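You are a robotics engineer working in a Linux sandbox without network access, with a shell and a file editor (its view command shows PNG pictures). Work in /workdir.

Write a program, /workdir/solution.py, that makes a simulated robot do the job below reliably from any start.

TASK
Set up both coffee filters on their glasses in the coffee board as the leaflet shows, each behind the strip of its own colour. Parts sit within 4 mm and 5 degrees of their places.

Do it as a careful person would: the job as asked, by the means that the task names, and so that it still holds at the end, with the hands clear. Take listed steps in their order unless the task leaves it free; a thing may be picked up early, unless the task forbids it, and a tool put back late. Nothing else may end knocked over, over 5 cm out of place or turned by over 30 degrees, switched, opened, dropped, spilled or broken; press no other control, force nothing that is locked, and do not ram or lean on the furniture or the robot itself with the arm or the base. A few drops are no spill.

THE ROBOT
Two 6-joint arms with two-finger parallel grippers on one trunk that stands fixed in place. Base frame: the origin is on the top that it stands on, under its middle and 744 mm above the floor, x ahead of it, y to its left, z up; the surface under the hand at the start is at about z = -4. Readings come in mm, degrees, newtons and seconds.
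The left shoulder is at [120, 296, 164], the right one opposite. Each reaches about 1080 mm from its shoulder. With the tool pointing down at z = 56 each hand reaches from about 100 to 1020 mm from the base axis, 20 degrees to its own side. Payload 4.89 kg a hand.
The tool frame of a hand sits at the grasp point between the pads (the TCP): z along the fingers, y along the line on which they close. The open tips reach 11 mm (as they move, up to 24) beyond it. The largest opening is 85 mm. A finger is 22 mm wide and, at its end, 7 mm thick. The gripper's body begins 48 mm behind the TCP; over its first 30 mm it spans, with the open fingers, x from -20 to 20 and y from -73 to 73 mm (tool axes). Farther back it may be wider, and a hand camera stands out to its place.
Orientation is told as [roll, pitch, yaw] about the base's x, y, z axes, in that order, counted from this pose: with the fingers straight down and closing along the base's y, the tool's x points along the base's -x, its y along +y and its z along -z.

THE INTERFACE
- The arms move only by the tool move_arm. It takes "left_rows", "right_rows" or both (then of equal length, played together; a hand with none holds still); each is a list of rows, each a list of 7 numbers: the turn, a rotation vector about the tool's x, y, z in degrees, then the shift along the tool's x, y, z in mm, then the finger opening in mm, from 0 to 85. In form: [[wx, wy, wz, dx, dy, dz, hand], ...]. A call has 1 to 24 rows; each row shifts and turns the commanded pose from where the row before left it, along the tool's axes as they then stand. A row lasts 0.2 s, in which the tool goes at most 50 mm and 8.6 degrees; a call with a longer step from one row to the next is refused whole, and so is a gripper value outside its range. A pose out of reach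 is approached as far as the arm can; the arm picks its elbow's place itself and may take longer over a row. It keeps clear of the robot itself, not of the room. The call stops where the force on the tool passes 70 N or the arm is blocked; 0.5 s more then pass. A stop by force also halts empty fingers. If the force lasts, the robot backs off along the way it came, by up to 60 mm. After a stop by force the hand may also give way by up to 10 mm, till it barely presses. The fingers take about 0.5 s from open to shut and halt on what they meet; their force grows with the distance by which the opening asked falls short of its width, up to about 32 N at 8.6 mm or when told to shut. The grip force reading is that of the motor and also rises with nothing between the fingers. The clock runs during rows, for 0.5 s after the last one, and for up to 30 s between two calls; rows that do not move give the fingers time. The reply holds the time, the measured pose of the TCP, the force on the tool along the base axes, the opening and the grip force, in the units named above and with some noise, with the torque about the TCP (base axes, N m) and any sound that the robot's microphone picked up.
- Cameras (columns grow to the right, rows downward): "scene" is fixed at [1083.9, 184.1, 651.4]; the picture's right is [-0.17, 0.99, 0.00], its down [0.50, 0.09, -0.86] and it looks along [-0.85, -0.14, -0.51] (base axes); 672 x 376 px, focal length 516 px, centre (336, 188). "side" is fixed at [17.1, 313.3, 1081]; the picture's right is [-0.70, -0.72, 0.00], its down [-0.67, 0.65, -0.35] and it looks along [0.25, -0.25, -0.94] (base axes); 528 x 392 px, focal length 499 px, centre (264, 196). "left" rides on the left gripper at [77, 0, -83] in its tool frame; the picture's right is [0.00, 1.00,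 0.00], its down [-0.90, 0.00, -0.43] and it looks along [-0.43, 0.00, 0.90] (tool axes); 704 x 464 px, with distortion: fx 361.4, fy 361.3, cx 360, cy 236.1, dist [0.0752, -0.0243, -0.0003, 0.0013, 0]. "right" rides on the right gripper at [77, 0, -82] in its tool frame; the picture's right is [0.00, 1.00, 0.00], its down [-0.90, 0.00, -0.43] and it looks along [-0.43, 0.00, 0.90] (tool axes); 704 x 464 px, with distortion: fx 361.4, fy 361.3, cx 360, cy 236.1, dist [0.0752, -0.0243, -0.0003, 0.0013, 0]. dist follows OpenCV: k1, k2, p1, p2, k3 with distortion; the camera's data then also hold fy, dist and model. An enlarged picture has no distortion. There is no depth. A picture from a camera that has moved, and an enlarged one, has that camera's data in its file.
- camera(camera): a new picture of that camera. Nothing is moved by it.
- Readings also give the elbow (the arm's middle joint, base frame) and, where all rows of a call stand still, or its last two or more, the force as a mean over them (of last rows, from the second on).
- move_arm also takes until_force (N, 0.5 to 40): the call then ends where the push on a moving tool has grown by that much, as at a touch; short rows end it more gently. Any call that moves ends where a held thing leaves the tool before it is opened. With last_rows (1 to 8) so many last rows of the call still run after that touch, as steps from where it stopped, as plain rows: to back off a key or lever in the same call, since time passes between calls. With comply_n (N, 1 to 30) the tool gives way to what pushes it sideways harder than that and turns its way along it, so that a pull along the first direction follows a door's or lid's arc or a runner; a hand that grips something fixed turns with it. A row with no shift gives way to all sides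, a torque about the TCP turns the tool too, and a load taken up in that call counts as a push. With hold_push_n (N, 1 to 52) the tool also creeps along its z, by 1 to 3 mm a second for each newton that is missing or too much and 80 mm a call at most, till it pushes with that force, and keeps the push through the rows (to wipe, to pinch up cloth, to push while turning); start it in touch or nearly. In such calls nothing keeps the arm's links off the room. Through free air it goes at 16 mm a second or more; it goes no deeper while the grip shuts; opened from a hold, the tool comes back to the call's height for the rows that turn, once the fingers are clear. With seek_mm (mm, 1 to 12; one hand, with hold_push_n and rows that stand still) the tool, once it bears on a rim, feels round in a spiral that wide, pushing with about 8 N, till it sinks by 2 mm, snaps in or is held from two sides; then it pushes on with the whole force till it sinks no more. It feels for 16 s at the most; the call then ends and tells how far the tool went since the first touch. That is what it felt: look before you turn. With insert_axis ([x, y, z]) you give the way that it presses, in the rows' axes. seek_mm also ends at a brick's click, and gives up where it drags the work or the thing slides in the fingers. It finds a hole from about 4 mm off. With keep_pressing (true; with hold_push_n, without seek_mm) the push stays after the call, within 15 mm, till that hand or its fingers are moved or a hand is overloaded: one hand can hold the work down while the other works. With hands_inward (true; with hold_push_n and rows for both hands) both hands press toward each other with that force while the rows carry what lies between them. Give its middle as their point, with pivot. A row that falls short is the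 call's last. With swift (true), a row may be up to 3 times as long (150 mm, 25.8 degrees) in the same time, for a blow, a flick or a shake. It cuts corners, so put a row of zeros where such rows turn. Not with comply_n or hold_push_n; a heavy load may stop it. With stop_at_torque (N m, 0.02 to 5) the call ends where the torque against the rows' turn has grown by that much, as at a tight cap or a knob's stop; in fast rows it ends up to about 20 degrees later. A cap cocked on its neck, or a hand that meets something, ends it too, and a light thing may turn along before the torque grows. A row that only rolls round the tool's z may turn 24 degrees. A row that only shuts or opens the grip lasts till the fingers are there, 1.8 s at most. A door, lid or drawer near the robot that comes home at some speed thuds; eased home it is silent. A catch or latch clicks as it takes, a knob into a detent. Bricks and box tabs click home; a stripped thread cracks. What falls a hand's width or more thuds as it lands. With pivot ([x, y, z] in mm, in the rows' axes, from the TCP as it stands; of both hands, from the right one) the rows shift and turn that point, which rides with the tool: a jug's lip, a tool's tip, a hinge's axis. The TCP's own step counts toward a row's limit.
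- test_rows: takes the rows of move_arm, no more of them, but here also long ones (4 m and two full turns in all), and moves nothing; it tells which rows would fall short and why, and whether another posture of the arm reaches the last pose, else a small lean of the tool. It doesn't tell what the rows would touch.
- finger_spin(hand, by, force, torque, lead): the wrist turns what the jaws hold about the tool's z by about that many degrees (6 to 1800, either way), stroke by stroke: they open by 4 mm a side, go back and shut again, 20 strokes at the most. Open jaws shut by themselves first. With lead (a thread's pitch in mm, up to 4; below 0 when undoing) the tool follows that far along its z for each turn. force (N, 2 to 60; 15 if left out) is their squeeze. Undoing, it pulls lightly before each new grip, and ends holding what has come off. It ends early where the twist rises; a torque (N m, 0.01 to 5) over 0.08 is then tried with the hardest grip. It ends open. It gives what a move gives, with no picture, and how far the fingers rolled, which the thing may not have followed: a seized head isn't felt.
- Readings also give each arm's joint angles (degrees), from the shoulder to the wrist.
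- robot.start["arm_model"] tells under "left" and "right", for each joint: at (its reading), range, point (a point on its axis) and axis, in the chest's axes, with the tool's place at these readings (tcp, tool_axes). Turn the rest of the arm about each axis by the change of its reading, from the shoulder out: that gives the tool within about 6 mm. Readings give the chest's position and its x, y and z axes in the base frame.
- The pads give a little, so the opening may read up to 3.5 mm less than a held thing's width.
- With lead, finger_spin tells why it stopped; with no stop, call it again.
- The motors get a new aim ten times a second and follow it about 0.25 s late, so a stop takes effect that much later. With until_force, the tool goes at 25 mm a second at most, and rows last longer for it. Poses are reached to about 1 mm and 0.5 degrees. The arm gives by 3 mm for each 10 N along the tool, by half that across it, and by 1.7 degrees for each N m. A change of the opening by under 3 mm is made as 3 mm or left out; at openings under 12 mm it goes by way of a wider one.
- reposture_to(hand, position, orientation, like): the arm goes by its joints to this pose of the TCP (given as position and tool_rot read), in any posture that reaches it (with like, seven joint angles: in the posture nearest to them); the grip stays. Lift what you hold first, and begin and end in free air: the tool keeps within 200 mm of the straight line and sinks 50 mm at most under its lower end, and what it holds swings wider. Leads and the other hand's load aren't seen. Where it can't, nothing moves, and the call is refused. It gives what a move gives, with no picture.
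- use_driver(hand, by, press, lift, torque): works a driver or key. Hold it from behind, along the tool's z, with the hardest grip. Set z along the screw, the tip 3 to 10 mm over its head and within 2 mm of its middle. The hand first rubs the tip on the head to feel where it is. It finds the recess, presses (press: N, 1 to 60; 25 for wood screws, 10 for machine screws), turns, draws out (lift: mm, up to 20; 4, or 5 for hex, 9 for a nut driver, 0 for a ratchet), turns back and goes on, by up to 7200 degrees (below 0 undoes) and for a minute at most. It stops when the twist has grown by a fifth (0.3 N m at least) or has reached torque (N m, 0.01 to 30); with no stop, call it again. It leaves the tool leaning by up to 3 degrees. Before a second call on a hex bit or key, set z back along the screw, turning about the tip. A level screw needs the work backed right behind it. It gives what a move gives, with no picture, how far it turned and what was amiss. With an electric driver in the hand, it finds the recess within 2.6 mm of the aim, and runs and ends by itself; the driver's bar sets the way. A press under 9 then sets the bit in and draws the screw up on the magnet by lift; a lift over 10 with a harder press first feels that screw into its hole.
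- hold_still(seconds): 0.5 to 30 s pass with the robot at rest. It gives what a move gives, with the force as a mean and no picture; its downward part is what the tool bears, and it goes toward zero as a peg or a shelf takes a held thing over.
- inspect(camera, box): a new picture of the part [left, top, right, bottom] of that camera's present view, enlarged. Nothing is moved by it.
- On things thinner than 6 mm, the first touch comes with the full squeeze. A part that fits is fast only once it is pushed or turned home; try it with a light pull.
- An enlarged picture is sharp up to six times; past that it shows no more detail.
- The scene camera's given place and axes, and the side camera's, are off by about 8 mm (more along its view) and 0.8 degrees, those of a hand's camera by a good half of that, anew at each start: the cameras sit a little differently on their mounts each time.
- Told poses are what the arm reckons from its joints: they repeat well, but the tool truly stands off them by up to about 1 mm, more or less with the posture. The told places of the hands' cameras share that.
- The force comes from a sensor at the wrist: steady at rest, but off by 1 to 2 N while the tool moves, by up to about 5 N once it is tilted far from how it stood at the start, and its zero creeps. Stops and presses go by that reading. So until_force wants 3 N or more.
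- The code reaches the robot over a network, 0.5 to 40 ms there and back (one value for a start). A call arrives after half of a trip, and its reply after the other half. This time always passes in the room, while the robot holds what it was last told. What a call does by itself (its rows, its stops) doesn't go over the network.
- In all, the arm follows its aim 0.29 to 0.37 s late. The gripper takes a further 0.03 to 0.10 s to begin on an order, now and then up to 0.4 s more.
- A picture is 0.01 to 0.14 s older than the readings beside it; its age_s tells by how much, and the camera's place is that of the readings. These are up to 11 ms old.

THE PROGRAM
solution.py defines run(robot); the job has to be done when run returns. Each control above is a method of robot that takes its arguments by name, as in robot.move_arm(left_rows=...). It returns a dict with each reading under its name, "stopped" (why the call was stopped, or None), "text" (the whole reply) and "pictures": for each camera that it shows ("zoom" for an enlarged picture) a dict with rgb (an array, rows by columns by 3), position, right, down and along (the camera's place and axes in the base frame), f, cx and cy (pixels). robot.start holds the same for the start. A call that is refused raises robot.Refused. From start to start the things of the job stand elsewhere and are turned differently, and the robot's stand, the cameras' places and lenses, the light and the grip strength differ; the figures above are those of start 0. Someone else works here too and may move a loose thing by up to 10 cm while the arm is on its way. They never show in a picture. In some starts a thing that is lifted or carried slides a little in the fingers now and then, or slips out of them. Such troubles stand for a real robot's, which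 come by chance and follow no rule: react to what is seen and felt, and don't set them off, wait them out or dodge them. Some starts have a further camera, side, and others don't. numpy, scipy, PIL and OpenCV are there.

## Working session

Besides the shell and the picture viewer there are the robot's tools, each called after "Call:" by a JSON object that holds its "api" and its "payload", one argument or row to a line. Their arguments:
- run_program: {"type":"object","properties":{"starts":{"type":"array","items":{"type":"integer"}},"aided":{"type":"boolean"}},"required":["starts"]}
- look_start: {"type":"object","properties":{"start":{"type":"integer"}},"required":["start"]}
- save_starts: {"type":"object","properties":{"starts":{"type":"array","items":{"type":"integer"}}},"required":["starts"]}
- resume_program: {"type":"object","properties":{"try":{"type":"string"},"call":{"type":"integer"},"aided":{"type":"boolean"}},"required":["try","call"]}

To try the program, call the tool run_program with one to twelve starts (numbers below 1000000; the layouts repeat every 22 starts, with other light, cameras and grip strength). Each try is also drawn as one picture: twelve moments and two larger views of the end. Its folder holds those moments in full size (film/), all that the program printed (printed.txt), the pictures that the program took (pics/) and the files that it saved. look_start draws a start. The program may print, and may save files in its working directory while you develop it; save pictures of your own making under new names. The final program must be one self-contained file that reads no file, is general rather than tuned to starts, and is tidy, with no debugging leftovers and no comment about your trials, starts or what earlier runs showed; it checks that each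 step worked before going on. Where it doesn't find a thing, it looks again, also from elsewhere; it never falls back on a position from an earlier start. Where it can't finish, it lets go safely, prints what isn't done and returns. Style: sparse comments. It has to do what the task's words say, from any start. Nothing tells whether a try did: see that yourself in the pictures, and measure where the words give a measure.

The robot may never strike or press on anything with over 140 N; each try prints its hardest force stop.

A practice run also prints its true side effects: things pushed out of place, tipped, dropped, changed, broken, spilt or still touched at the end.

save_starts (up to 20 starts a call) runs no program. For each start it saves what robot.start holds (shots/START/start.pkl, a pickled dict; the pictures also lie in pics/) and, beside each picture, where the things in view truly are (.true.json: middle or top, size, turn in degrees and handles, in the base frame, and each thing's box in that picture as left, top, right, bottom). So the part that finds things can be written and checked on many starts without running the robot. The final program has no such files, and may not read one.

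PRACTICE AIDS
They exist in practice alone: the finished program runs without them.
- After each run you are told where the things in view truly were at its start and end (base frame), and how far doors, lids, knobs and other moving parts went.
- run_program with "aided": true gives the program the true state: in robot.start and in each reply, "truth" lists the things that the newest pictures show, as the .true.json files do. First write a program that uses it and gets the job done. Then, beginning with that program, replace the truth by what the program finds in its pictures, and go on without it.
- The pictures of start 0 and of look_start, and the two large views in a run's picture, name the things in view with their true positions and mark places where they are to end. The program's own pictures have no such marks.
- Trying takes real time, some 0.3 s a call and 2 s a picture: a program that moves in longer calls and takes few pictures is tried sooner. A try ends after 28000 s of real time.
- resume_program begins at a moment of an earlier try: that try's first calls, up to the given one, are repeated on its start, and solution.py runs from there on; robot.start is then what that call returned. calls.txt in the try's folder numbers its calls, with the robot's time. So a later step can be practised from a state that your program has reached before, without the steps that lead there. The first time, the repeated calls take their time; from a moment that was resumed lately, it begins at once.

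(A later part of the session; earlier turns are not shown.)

View /workdir/v/a.png

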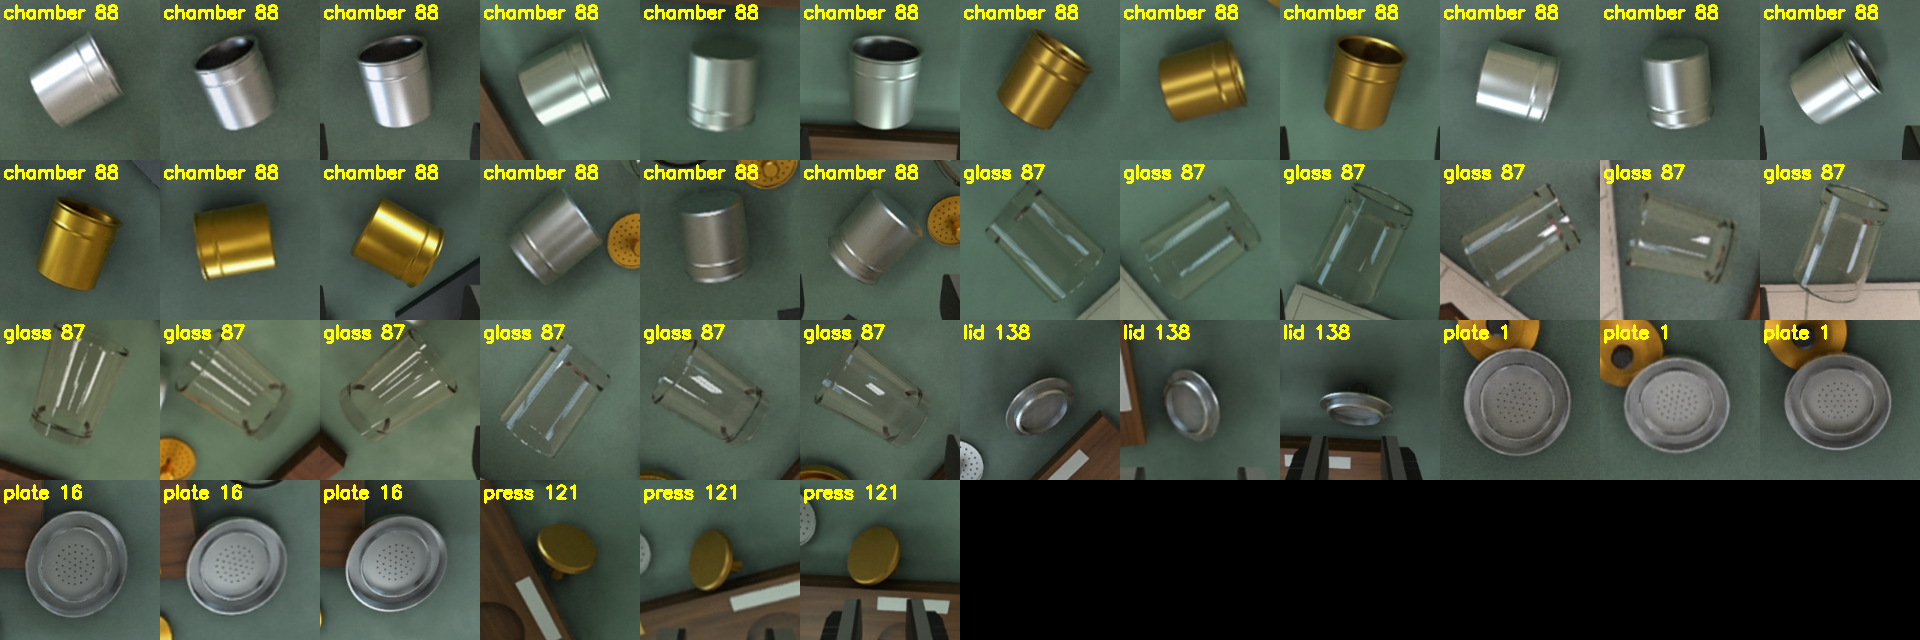

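```bash
cd /workdir && ls && wc -l src/* && cat build.sh && cat src/10_head.py src/20_body.py
```

```text
an3.py
an4.py
build.sh
c1.py
c2.py
c3.py
c4.py
d1.pkl
d1.py
d2.py
d3.pkl
d3.py
dev_drop.py
dev_dropx.py
dev_rec.py
dev_truth.py
ds.py
e1.py
e2.py
e3.py
e4.py
ed.py
f1.py
h1.py
h2.py
kin0.py
lay.py
layouts.json
lib.py
mont.py
pics
pv.py
r1.py
r2.py
res3.pkl
runs
s1.py
s2.py
shots
show.py
solution.py
src
start0
t0.py
t1.py
t2.py
t3.py
tr.py
v
xlib.py
  111 src/10_head.py
  103 src/20_body.py
  131 src/30_view.py
  100 src/40_room.py
  135 src/50_outline.py
   81 src/52_detect.py
   55 src/54_imprint.py
   57 src/56_survey.py
  221 src/60_space.py
  140 src/65_eyes.py
   91 src/70_arms.py
   65 src/75_grasp.py
   66 src/78_pilot.py
  343 src/80_job.py
 1699 total
#!/bin/sh
cd /workdir; cat src/[0-8]*.py > lib.py; if [ -n "$1" ]; then cat lib.py "$@" > solution.py; fi
"""Sets up two coffee filters on their glasses in the coffee board.

Lengths are in mm and angles in degrees, in the base frame. A pose of a hand is
(x, y, z, yaw, tilt), with the tilt taken about the line on which the fingers close.
"""
import copy
import itertools
from contextlib import suppress
from dataclasses import dataclass, field
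from functools import cached_property

import cv2
import numpy as np
from scipy import ndimage, optimize
from scipy.spatial.transform import Rotation

UP = np.array([0.0, 0.0, 1.0])
SIDES = {"left": 1, "right": -1}

BOARD = np.array([125.0, 55.0, 22.0])  # half length, half width, height
RECESS_X, RECESS_RADIUS = 65.0, 27.0
STRIP_Y, STRIP = -43.0, np.array([28.0, 6.0])
LEAFLET = np.array([210.0, 193.0, 265.0])  # half width, depth of its foot, height
LEAFLET_LEAN = np.radians(30)


@dataclass(frozen=True)
class Kind:
    name: str
    radius: float
    height: float
    width: float  # between the pads
    grip: float  # height of the fingertips over the part's foot
    opening: float  # of the fingers on the way in
    release: float  # and on the way out
    seat: float  # height of the foot over the table in the finished filter
    entry: float  # how far it sinks into the part below


GLASS = Kind("glass", 29.0, 75.0, 57.2, 48.0, 85.0, 72.0, 12.0, 10.0)
PLATE = Kind("plate", 40.0, 21.0, 79.6, 4.0, 85.0, 85.0, 78.0, 9.0)
CHAMBER = Kind("chamber", 27.5, 55.0, 53.6, 32.0, 80.0, 68.0, 90.0, 9.0)
PRESS = Kind("press", 23.0, 32.0, 11.5, 24.0, 40.0, 14.5, 108.0, 37.0)
LID = Kind("lid", 29.5, 27.0, 16.0, 15.0, 40.0, 30.0, 139.0, 6.0)
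KINDS = (GLASS, PLATE, CHAMBER, PRESS, LID)  # in the leaflet's order


@dataclass(eq=False)
class Part:
    kind: Kind
    foot: np.ndarray
    colour: str = ""
    axis: np.ndarray = field(default_factory=UP.copy)
    support: float = 0.0  # the share of its outline that a picture bore out

    @property
    def upright(self):
        return self.axis[2] > 0.99


class Trouble(Exception):
    """A step did not work."""


class NoWay(Trouble):
    """An arm cannot get somewhere; it has not moved."""


class Impasse(Exception):
    """The job cannot go on."""


def wrap(angle):
    return (angle + 180) % 360 - 180


def length(vectors):
    return np.sqrt(np.sum(np.square(vectors), axis=-1))


def unit(vectors):
    return vectors / np.maximum(length(vectors), 1e-9)[..., None]


def heading(angle):
    angle = np.radians(angle)
    return np.stack([np.cos(angle), np.sin(angle), 0 * angle], -1)


def bearing(vector):
    return np.degrees(np.arctan2(vector[..., 1], vector[..., 0]))


def grid(*axes):
    return np.stack(np.meshgrid(*axes, indexing="ij"), -1).reshape(-1, len(axes)).astype(float)


def spaced(reach, step):
    return np.arange(-round(reach / step), round(reach / step) + 1) * step


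def from_frame(frame, points):
    """Points given in an upright frame (x, y, z, yaw), in the base frame."""
    frame, points = np.asarray(frame, float), np.asarray(points, float)
    yaw = frame[..., 3]
    return (frame[..., :3] + points[..., :1] * heading(yaw) + points[..., 1:2] * heading(yaw + 90)
            + points[..., 2:] * UP)


def into_frame(frame, points):
    return (points - frame[:3]) @ np.stack([heading(frame[3]), heading(frame[3] + 90), UP], -1)


# ---------------------------------------------------------------- the robot's body

UPPER_ARM, FOREARM, WRIST_OFFSET, WRIST_LINK, TOOL_LENGTH = 425.0, 392.0, 134.0, 100.0, 242.0
CAMERA_PLACE = np.array([77.0, 0.0, -83.0])  # in the tool's frame
FOOTPLATE = np.array([100.0, 100.0, 12.0])  # under each arm: half sizes and height
POLE_FOOT = np.array([0.0, 0.0, 62.0, 55.0])  # x, y, top, radius
POLE_BRACKET = np.array([-26.0, 0.0, 86.0, 0.0]), np.array([91.0, 30.0, 22.0])  # frame, half sizes
POLE = [((-8, 0, 100), (-150, 0, 750), 23), ((-140, -50, 885), (-140, 50, 885), 110)]


def shoulder(hand):
    return np.array([60.0, 420.0 * SIDES[hand], 164.0])


def other(hand):
    return "left" if hand == "right" else "right"


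def tip_reach(gap):
    """How far the fingertips reach beyond the TCP at an opening."""
    return np.sqrt(57.15 ** 2 - (gap / 2 - 5.7) ** 2) - 32.85


def tool_axes(poses):
    ahead, tilt = heading(poses[..., 3]), np.radians(poses[..., 4:5])
    return np.stack([np.sin(tilt) * UP - np.cos(tilt) * ahead, heading(poses[..., 3] + 90),
                     -np.cos(tilt) * UP - np.sin(tilt) * ahead], -1)


def solve_arm(hand, poses):
    """The links as capsules (end, end, radius) for many poses, and how far the joints stay from their limits."""
    side, base, axes = SIDES[hand], shoulder(hand), tool_axes(poses)
    along = axes[..., 2]
    wrist = poses[:, :3] - TOOL_LENGTH * along
    reach = length((wrist - base)[:, :2])
    swing = bearing(wrist - base) + side * np.degrees(np.arcsin(WRIST_OFFSET / np.maximum(reach, WRIST_OFFSET)))
    ahead, inward = heading(swing), heading(swing - 90 * side)
    link = side * np.cross(inward, along)
    bend = np.degrees(np.arcsin(np.minimum(length(link), 1)))
    link = unit(link)
    knuckle = wrist - WRIST_LINK * link
    out, rise = np.sum((knuckle - base) * ahead, 1), knuckle[:, 2] - base[2]
    span = np.hypot(out, rise)
    lean = np.arctan2(out, rise) - np.arccos(np.clip(
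        (UPPER_ARM ** 2 + span ** 2 - FOREARM ** 2) / (2 * UPPER_ARM * span), -1, 1))
    elbow = base + UPPER_ARM * (ahead * np.sin(lean)[:, None] + UP * np.cos(lean)[:, None])
    roll = np.degrees(np.arctan2(-np.sum(axes[..., 1] * link, 1), -np.sum(axes[..., 0] * link, 1)))
    slack = np.min([3 * (162 - abs(wrap(swing))), 3 * (165 - abs(roll)), 3 * (np.degrees(lean) + 85),
                    3 * (bend - 25), span - 156, 795 - span, reach - 165], 0)
    links = {"shoulder": (base + 38 * inward, base + 158 * inward, 62),
             "upper arm": (base + 138 * inward, elbow + 138 * inward, 52),
             "elbow": (elbow + 10 * inward, elbow + 150 * inward, 62),
             "forearm": (elbow + 7 * inward, knuckle - 127 * inward, 42),
             "wrist 1": (knuckle - 147 * inward, knuckle - 7 * inward, 42),
             "wrist 2": (knuckle - 20 * link, knuckle + 100 * link, 42),
             "wrist 3": (wrist - 20 * along, wrist + 135 * along, 42)}
    return links, slack


def hand_spheres(gap):
    """Spheres (x, y, z, radius) in the tool's frame that fill the fingers, the gripper and its camera."""
    tip, half = tip_reach(gap), gap / 2
    finger = [(x, half + 4, tip - 3.5, 4) for x in (-7.5, 0, 7.5)]
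    finger += [(x, half + 7, tip - back, 7.5) for x in (-4.5, 4.5) for back in (13, 23, 33)]
    finger += [(x, half + y, tip - 49, 11) for x in (-6, 6) for y in (9, 23)]
    finger += [(0, half / 2 + 37, tip / 2 - 62, 16), (0, 50, -80, 17), (0, half / 2 + 8, tip / 2 - 62, 20)]
    body = [(0, 0, -72, 26), (0, 0, -100, 40), (-45, 0, -85, 17), (-45, 0, -102, 17),
            (56, 0, -108, 12), (84, 0, -95, 23)]
    return np.vstack([finger, np.array(finger) * [1, -1, 1, 1], body])


def fixed_capsules():
    posts = [(shoulder(hand) + low * UP, shoulder(hand) + high * UP, radius)
             for hand in SIDES for low, high, radius in ((-164, -150, 76), (-150, 12, 62))]
    return posts + [(np.array(a, float), np.array(b, float), radius) for a, b, radius in POLE]


def arm_capsules(hand, pose):
    links, _ = solve_arm(hand, pose[None])
    axes = tool_axes(pose)
    gripper = [((0, -50, -55), (0, 50, -55), 28), ((0, -48, -5), (0, 48, -5), 25), ((-45, 0, -92), (84, 0, -95), 24)]
    return ([(a[0], b[0], radius) for a, b, radius in links.values()]
            + [(pose[:3] + axes @ a, pose[:3] + axes @ b, radius) for a, b, radius in gripper])


def robot_hulls(poses, gaps, camera):
    """Point sets whose hulls cover the robot, as a camera may see it."""
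    ball = unit(grid(*[(-1, 0, 1)] * 3))
    capsules = fixed_capsules()
    ring = POLE_FOOT[3] * heading(np.arange(0.0, 360, 30))
    hulls = [np.vstack([ring, ring + POLE_FOOT[2] * UP]), POLE_BRACKET[0][:3] + grid(*[(-1, 1)] * 3) * POLE_BRACKET[1]]
    for hand, pose in poses.items():
        capsules += arm_capsules(hand, pose)[:4 if hand == camera else None]
        hulls.append(shoulder(hand) * [1, 1, 0] + grid((-1, 1), (-1, 1), (0, 1)) * FOOTPLATE)
    if camera in poses:
        tip, half = tip_reach(gaps[camera]), gaps[camera] / 2
        for box in (grid((-14, 14), (half - 2, half + 17), (tip - 42, tip + 3)),
                    grid((-22, 22), (half - 2, half + 38), (tip - 60, tip - 36)),
                    grid((-22, 22), (0, 75), (-75, -42))):
            hulls += [poses[camera][:3] + (box * [1, y, 1]) @ tool_axes(poses[camera]).T for y in (-1, 1)]
    return hulls + [np.vstack([a + radius * ball, b + radius * ball]) for a, b, radius in capsules]
```

```bash
cd /workdir && cat src/80_job.py
```

```text
# ---------------------------------------------------------------- the job

YAWS = np.arange(-180.0, 180.0, 10.0)


class Job:
    def __init__(self, robot):
        self.arms, self.space = Arms(robot), Space()
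        self.pilot = Pilot(self.arms, self.space)
        self.eyes = Eyes(self.arms, self.space)
        self.spots = grid(np.arange(-400, 900, 30), np.arange(-900, 900, 30), [30])
        self.interest = np.ones(len(self.spots))
        self.last_seen = None  # where a part went missing
        self.tried = []  # hands and grips that have not worked for the present part

    def run(self):
        self.get_bearings()
        for kind, colour in itertools.product(KINDS, self.space.stacks):
            self.set_up(kind, colour)
        for stack in self.space.stacks.values():
            self.confirm(stack)

    def undone(self):
        return [f"the {kind.name} of the {colour} filter"
                for colour, stack in self.space.stacks.items() for kind in KINDS[len(stack):]]

    # Finding things

    def get_bearings(self):
        space = self.space
        self.eyes.begin()
        if not self.search(lambda: space.board is not None, space.table[:3]):
            raise Trouble("the coffee board is not to be seen")
        space.unknown_height = GLASS.height + 15
        for hand in sorted(SIDES, key=lambda hand: length(self.arms.pose(hand)[:2] - space.board[:2])):
            self.calibrate(hand)
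            self.eyes.locate_leaflet()
        self.search(lambda: all(len(space.loose(kind, colour)) > (kind is GLASS)
                                for kind in KINDS for colour in space.stacks), space.board[:3])
        space.unknown_height = 0.0

    def search(self, found, middle, width=400.0):
        """Looks over the table, most keenly round the middle given, till found() holds."""
        for heights in ((330, 430), (220, 300)):
            for _ in range(12):
                if found() or not self.look_further(middle, width, heights):
                    break
            if found():
                return True
            self.interest[:] = 1
        return False

    def look_further(self, middle, width, heights):
        space, spots = self.space, self.spots
        worth = self.interest * (space.on_table(spots) > 15) * (space.to_things(spots, [*space.parts, "board"]) > 18)
        worth *= 0.1 + np.exp(-(length(spots - middle) / width) ** 2)
        spots, worth = spots[worth > 0.01], worth[worth > 0.01]
        choices = []
        for hand in SIDES:
            poses = spread_poses(hand, (270, 370, 480, 600, 720), heights, np.arange(-140, 141, 56), (0, 20))
            gains = in_sight(poses, spots) @ worth / (1 + travel(poses, self.arms.pose(hand)) / 2500)
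            order = np.argsort(-gains)[:500]
            order = order[(self.pilot.clearance(hand, poses[order]) > 12) & (gains[order] > 0.1)]
            choices += [(gains[k], hand, poses[k]) for k in order[:3]]
        for _, hand, pose in sorted(choices, key=lambda choice: -choice[0]):
            self.interest[in_sight(pose[None], self.spots)[0]] *= 0.5
            try:
                self.pilot.go(hand, pose)
            except NoWay:
                continue
            view = self.eyes.look(hand)
            around = self.spots[:, None] + 25 * heading(np.arange(0.0, 360, 90))
            self.interest[view.sees(around).all(1) & (unit(view.place - self.spots)[:, 2] > 0.78)] *= 0.05
            return True
        return False

    def calibrate(self, hand):
        """Shows the board to a hand's camera from several sides, which tells how the camera sits."""
        middle, used = self.space.board[:3] + BOARD[2] * UP, []
        for distance, angle, tilt in ((330, 22, 0), (210, 12, 25), (230, 18, -15), (240, 12, 0)):
            poses = sight_poses(middle, distance, grid(YAWS, [tilt]), angle)
            apart = np.min([abs(wrap(YAWS - yaw)) for yaw in used] + [0 * YAWS + 70], 0)
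            try:
                used.append(self.pilot.go_to_first(hand, self.pilot.best(hand, poses, -0.2 * apart))[3])
            except NoWay:
                continue
            self.eyes.look(hand)

    def find(self, kind, colour):
        space = self.space
        if not space.loose(kind, colour) or self.last_seen is not None:
            self.interest[:] = 1
            count = len(space.parts)
            if self.last_seen is not None:
                self.search(lambda: len(space.parts) > count, self.last_seen, 150.0)
            if not self.search(lambda: space.loose(kind, colour), space.board[:3]):
                raise Impasse(f"the {kind.name} of the {colour} filter is nowhere to be seen")
        self.last_seen, space.unknown_height = None, 0.0
        return min(space.loose(kind, colour), key=lambda part: length(part.foot - self.seat(colour)) - 1e3 * part.support)

    def lose(self, part):
        if part in self.space.parts:
            self.space.parts.remove(part)
            self.last_seen, self.space.unknown_height = part.foot, GLASS.height + 15

    def bearer(self, colour):
        """What a filter's next part is to be centred on."""
        stack = self.space.stacks[colour]
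        return stack[min(len(stack), KINDS.index(PRESS)) - 1] if stack else "board"

    def seat(self, colour):
        """Where the foot of a filter's next part belongs."""
        stack = self.space.stacks[colour]
        middle = self.bearer(colour).foot[:2] if stack else self.eyes.recess(colour)
        return np.r_[middle, self.space.level + KINDS[len(stack)].seat]

    def confirm(self, stack):
        """Makes sure that the top part of a filter is in its place, from several sides if need be."""
        part = stack[-1]
        hands = sorted(SIDES, key=lambda hand: length(self.arms.pose(hand)[:3] - part.foot))
        for hand, (distance, angle) in itertools.product(hands, ((240, 4), (290, 12))):
            if part in self.eyes.sighted:
                break
            with suppress(NoWay):
                poses = sight_poses(rim_of(part), distance, grid(YAWS, [0]), angle)
                self.pilot.go_to_first(hand, self.pilot.best(hand, poses))
                self.eyes.look(hand)
        if part not in self.eyes.sighted:
            self.lose(stack.pop())
            raise Trouble(f"the {part.kind.name} is not in its place")

    # Handling

    def set_up(self, kind, colour):
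        space, self.tried = self.space, []
        for _ in range(10):
            carried = bool(space.loads)
            try:
                if not carried:
                    self.fetch(kind, colour)
                for hand in list(space.loads):
                    self.place(hand, colour)
                    return
            except Trouble as trouble:
                print(f"The {kind.name} of the {colour} filter: {trouble}.")
                self.recover(keep=not carried)
        raise Impasse(f"the {kind.name} of the {colour} filter would not go in")

    def fetch(self, kind, colour):
        """Picks a part up; one that no grip would bring to its seat is only stood on a better spot."""
        part = self.find(kind, colour)
        ways = self.grasps(part, self.seat(colour)) if part.upright else []
        hand = self.pick(part, ways or self.grasps(part, self.free_spots(part.foot)[0]))
        if not ways:
            self.put_down(hand)

    def grasps(self, part, seat):
        """Ways to take a part so that it can be set on the seat: (hand, load, poses), best first."""
        kind, found = part.kind, []
        for tilt, hand in itertools.product((0, 10, -10, 20, -20, 30, -30, 40, -40), SIDES):
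            cost = abs(tilt) * (0.5 if tilt > 0 else 0.6) + (20 if kind is PRESS and abs(tilt) > 10 else 0)
            if len(found) > 3 and sorted(way[0] for way in found)[3] < cost - 25:
                continue
            load, turns = as_held(kind, tilt), grid(YAWS, [tilt])
            picks = unwound(hand, pick_poses(part, load, turns))
            rooms = np.minimum(self.pilot.clearance(hand, picks, kind.opening, skip=(part, "table")).min(1), 25)
            if rooms.max() < -3:
                continue
            places = unwound(hand, place_poses(seat, load, turns))
            under = [one for one in self.space.parts if length((one.foot - seat)[:2]) < 15]
            ends = np.minimum(self.pilot.clearance(hand, places, kind.release, skip=[part, *under]).min(1), 25)
            turning = abs(picks[:, None, 0, 3] - places[:, 0, 3]) + travel(picks[:, :1], self.arms.pose(hand)) / 4
            costs = (cost - np.minimum.outer(rooms, ends) - 0.1 * np.add.outer(rooms, ends) + 0.01 * turning
                     + 0.004 * length(part.foot - shoulder(hand)) + 5)
            for _, grip in filter(lambda tried: tried[0] == hand, self.tried):
                costs += 12 * (travel(picks[:, -1:], grip) < 50)
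            i, j = np.unravel_index(costs.argmin(), costs.shape)
            if min(rooms[i], ends[j]) > -3:
                found.append((costs[i, j], hand, load, np.vstack([places[j], picks[i]])))
        return [way[1:] for way in sorted(found, key=lambda way: way[0])]

    def pick(self, part, ways):
        arms, kind = self.arms, part.kind
        for hand, load, poses in ways:
            with suppress(NoWay):
                arms.fingers(hand, kind.opening)
                self.pilot.go(hand, raised(poses[-1], hover_height(kind)), poses)
                break
        else:
            raise Trouble("neither hand gets at it")
        self.eyes.look(hand)
        way = pick_poses(part, load, poses[-1, 3:])
        if part in self.eyes.missed:
            self.tried.append((hand, way[-1]))
            self.lose(part)
        if part not in self.space.parts or length(way[-1] - poses[-1]) > 5:
            raise Trouble("it is not where it was")
        if self.pilot.clearance(hand, way, kind.opening, skip=(part, "table")).min() < -6:
            raise Trouble("something is in the way")
        self.tried.append((hand, way[-1]))
        arms.settle(hand, raised(way[-1], kind.height - kind.grip + 12))
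        if arms.feel(hand, way[-1], 6.0) and arms.pose(hand)[2] > way[-1, 2] + 1.5:
            raise Trouble("the fingers met something on the way down")
        seen = copy.copy(part)
        view = self.eyes.look(hand)
        if part not in self.space.parts or length(part.foot - seen.foot) > 3:
            raise Trouble("it is not between the fingers")
        load = self.eyes.imprint(hand, view, seen)
        if abs(arms.fingers(hand, max(kind.width - 10, 0)) - kind.width) > 3.5:
            raise Trouble("the fingers did not close on it")
        self.space.parts.remove(part)
        self.space.loads[hand] = load
        arms.follow(hand, [arms.pose(hand), raised(way[-1], 30)], 10)
        self.eyes.check_load(hand)
        return hand

    def sight_seat(self, hand, colour):
        """Looks at the seat with the hand turned as it will set the part down; gives that yaw."""
        load, bearer = self.space.loads[hand], self.bearer(colour)
        kind, turns = load.kind, grid(YAWS, [upright_tilt(load)])
        for distances in ((215, 250, 300), (280, 330), (400,), (230, 260)):
            seat, under = self.seat(colour), [*self.space.stacks[colour], "board"]
            rooms = self.pilot.clearance(hand, place_poses(seat, load, turns), kind.release, skip=under).min(1)
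            usable = rooms > max(-4, min(rooms.max(), 20) - 12)
            views = grid(distances, (-24, 24) if kind in (PRESS, LID) else [0])
            sights = np.vstack([sight_poses(seat + kind.entry * UP, distance, turns[usable], 5, aside)
                                for distance, aside in views])
            extra = np.add.outer(0.1 * views[:, 0], -2 * np.minimum(rooms[usable], 20)).ravel()
            yaw = self.pilot.go_to_first(hand, self.pilot.best(hand, sights, extra) if usable.any() else [])[3]
            self.arms.rest(hand, 1)
            self.eyes.look(hand)
            if bearer in self.eyes.sighted and length(self.seat(colour) - seat) < 8:
                return yaw
        raise Trouble("its seat is not to be seen")

    def place(self, hand, colour):
        arms, space, stack = self.arms, self.space, self.space.stacks[colour]
        yaw = self.sight_seat(hand, colour)
        seat, load = self.seat(colour), space.loads[hand]
        poses = place_poses(seat, load, [yaw, upright_tilt(load)])
        self.pilot.go(hand, poses[0], poses)
        foot = self.insert(hand, seat, yaw)
        stack.append(self.release(hand, foot))
        self.confirm(stack)

    def insert(self, hand, seat, yaw):
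        """Lowers the load into its seat. Where it lands on the rim, it tries again away from the side that touched."""
        arms, kind = self.arms, self.space.loads[hand].kind
        offsets = grid(spaced(4, 0.5), spaced(4, 0.5), [0])
        doubts = (length(offsets) / 1.5) ** 2
        for _ in range(7):
            load, offset = self.eyes.check_load(hand), offsets[doubts.argmin()]
            if abs(upright_tilt(load) - arms.pose(hand)[4]) > 8:
                raise Trouble("it has turned in the fingers")
            home = placing(load.foot, seat + offset, [yaw, upright_tilt(load)])
            arms.settle(hand, raised(home, kind.entry + 7))
            unloaded = arms.rest(hand)
            if not arms.feel(hand, raised(home, -6), step=2.5):
                raise Trouble("there is no seat under it")
            high = arms.pose(hand)[2] - home[2]
            debug("  insert", hand, home[3:].round(), offset[:2], round(high, 1))
            if high < min(0.45 * kind.entry, 4):
                return seat + offset
            arms.follow(hand, [arms.pose(hand), raised(home, high - 1.8)])
            force, torque = arms.rest(hand) - unloaded
            touch = np.cross(UP, 1000 * torque - np.cross(seat + offset - home[:3], force)) / max(force[2], 3.0)
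            debug("  blocked", force.round(1), touch[:2].round())
            doubts += 50 * (length(offsets - offset) < 1.1) + 0.4 * unit(offsets - offset) @ touch
            arms.follow(hand, [arms.pose(hand), raised(home, max(high, kind.entry) + 9)])
        raise Trouble("it does not go home")

    def release(self, hand, foot):
        arms, load = self.arms, self.space.loads.pop(hand)
        part = Part(load.kind, foot, load.colour)
        self.space.parts.append(part)
        arms.fingers(hand, part.kind.release)
        arms.follow(hand, [arms.pose(hand), raised(arms.pose(hand), hover_height(part.kind))], 15)
        arms.fingers(hand, 85)
        self.eyes.look(hand)
        return part

    def free_spots(self, near):
        """Roomy places on the table, the best first."""
        space = self.space
        spots = self.spots * [1, 1, 0] + (space.level + 5) * UP
        room = np.minimum(space.to_things(spots), space.on_table(spots) - 40)
        merits = np.minimum(room, 90) - 0.06 * length(spots - near) - 0.06 * length(spots - space.board[:3])
        order = np.argsort(-merits)
        return spots[order[room[order] > 50]] - 5 * UP

    def put_down(self, hand):
        """Stands the load on a free spot of the table."""
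        arms, load = self.arms, self.space.loads[hand]
        turns = grid(YAWS, [np.clip(upright_tilt(load), -50, 65)])
        for spot in self.free_spots(arms.pose(hand)[:3])[:90:3]:
            ways = unwound(hand, place_poses(spot, load, turns))
            ways = ways[self.pilot.clearance(hand, ways, load.kind.release, skip=("table",)).min(1) > 4]
            if len(ways):
                way = ways[travel(ways[:, 0], arms.pose(hand)).argmin()]
                self.pilot.go(hand, way[0], way)
                arms.feel(hand, raised(way[-1], -6))
                self.release(hand, spot)
                return
        raise Trouble("there is no room to put it down")

    def recover(self, keep):
        """Lifts the hands off the work and notes a lost load; one that is still held is kept or put down."""
        arms, space = self.arms, self.space
        for hand in SIDES:
            with suppress(Trouble):
                here, load = arms.pose(hand), space.loads.get(hand)
                if load:
                    arms.rest(hand, 5)
                    if arms.gap(hand) < load.kind.width - 5:
                        del space.loads[hand]
                        self.last_seen, space.unknown_height = here[:3], GLASS.height + 15
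                if hand not in space.loads:
                    arms.fingers(hand, min(85, arms.gap(hand) + 20))
                if space.clearance(hand, here, arms.gap(hand), space.loads.get(hand))[0, 2] < 12:
                    arms.follow(hand, [here, raised(here, max(45, space.level + 125 - here[2]))], 15)
                if hand in space.loads and not keep:
                    self.put_down(hand)

    def withdraw(self):
        """Lets go of what is still held and takes both hands well clear."""
        for _ in range(2):
            self.recover(keep=False)
        for hand in SIDES:
            here = self.arms.pose(hand)
            poses = here + grid(spaced(100, 50), spaced(100, 50), [max(340 - here[2], 0)], [0], [-here[4]])
            with suppress(Trouble):
                self.pilot.go_to_first(hand, self.pilot.best(hand, poses))


def run(robot):
    job = Job(robot)
    try:
        job.run()
    except (Trouble, Impasse) as trouble:
        print(f"Stopped: {trouble}. Not done: {', '.join(job.undone())}.")
    job.withdraw()
```

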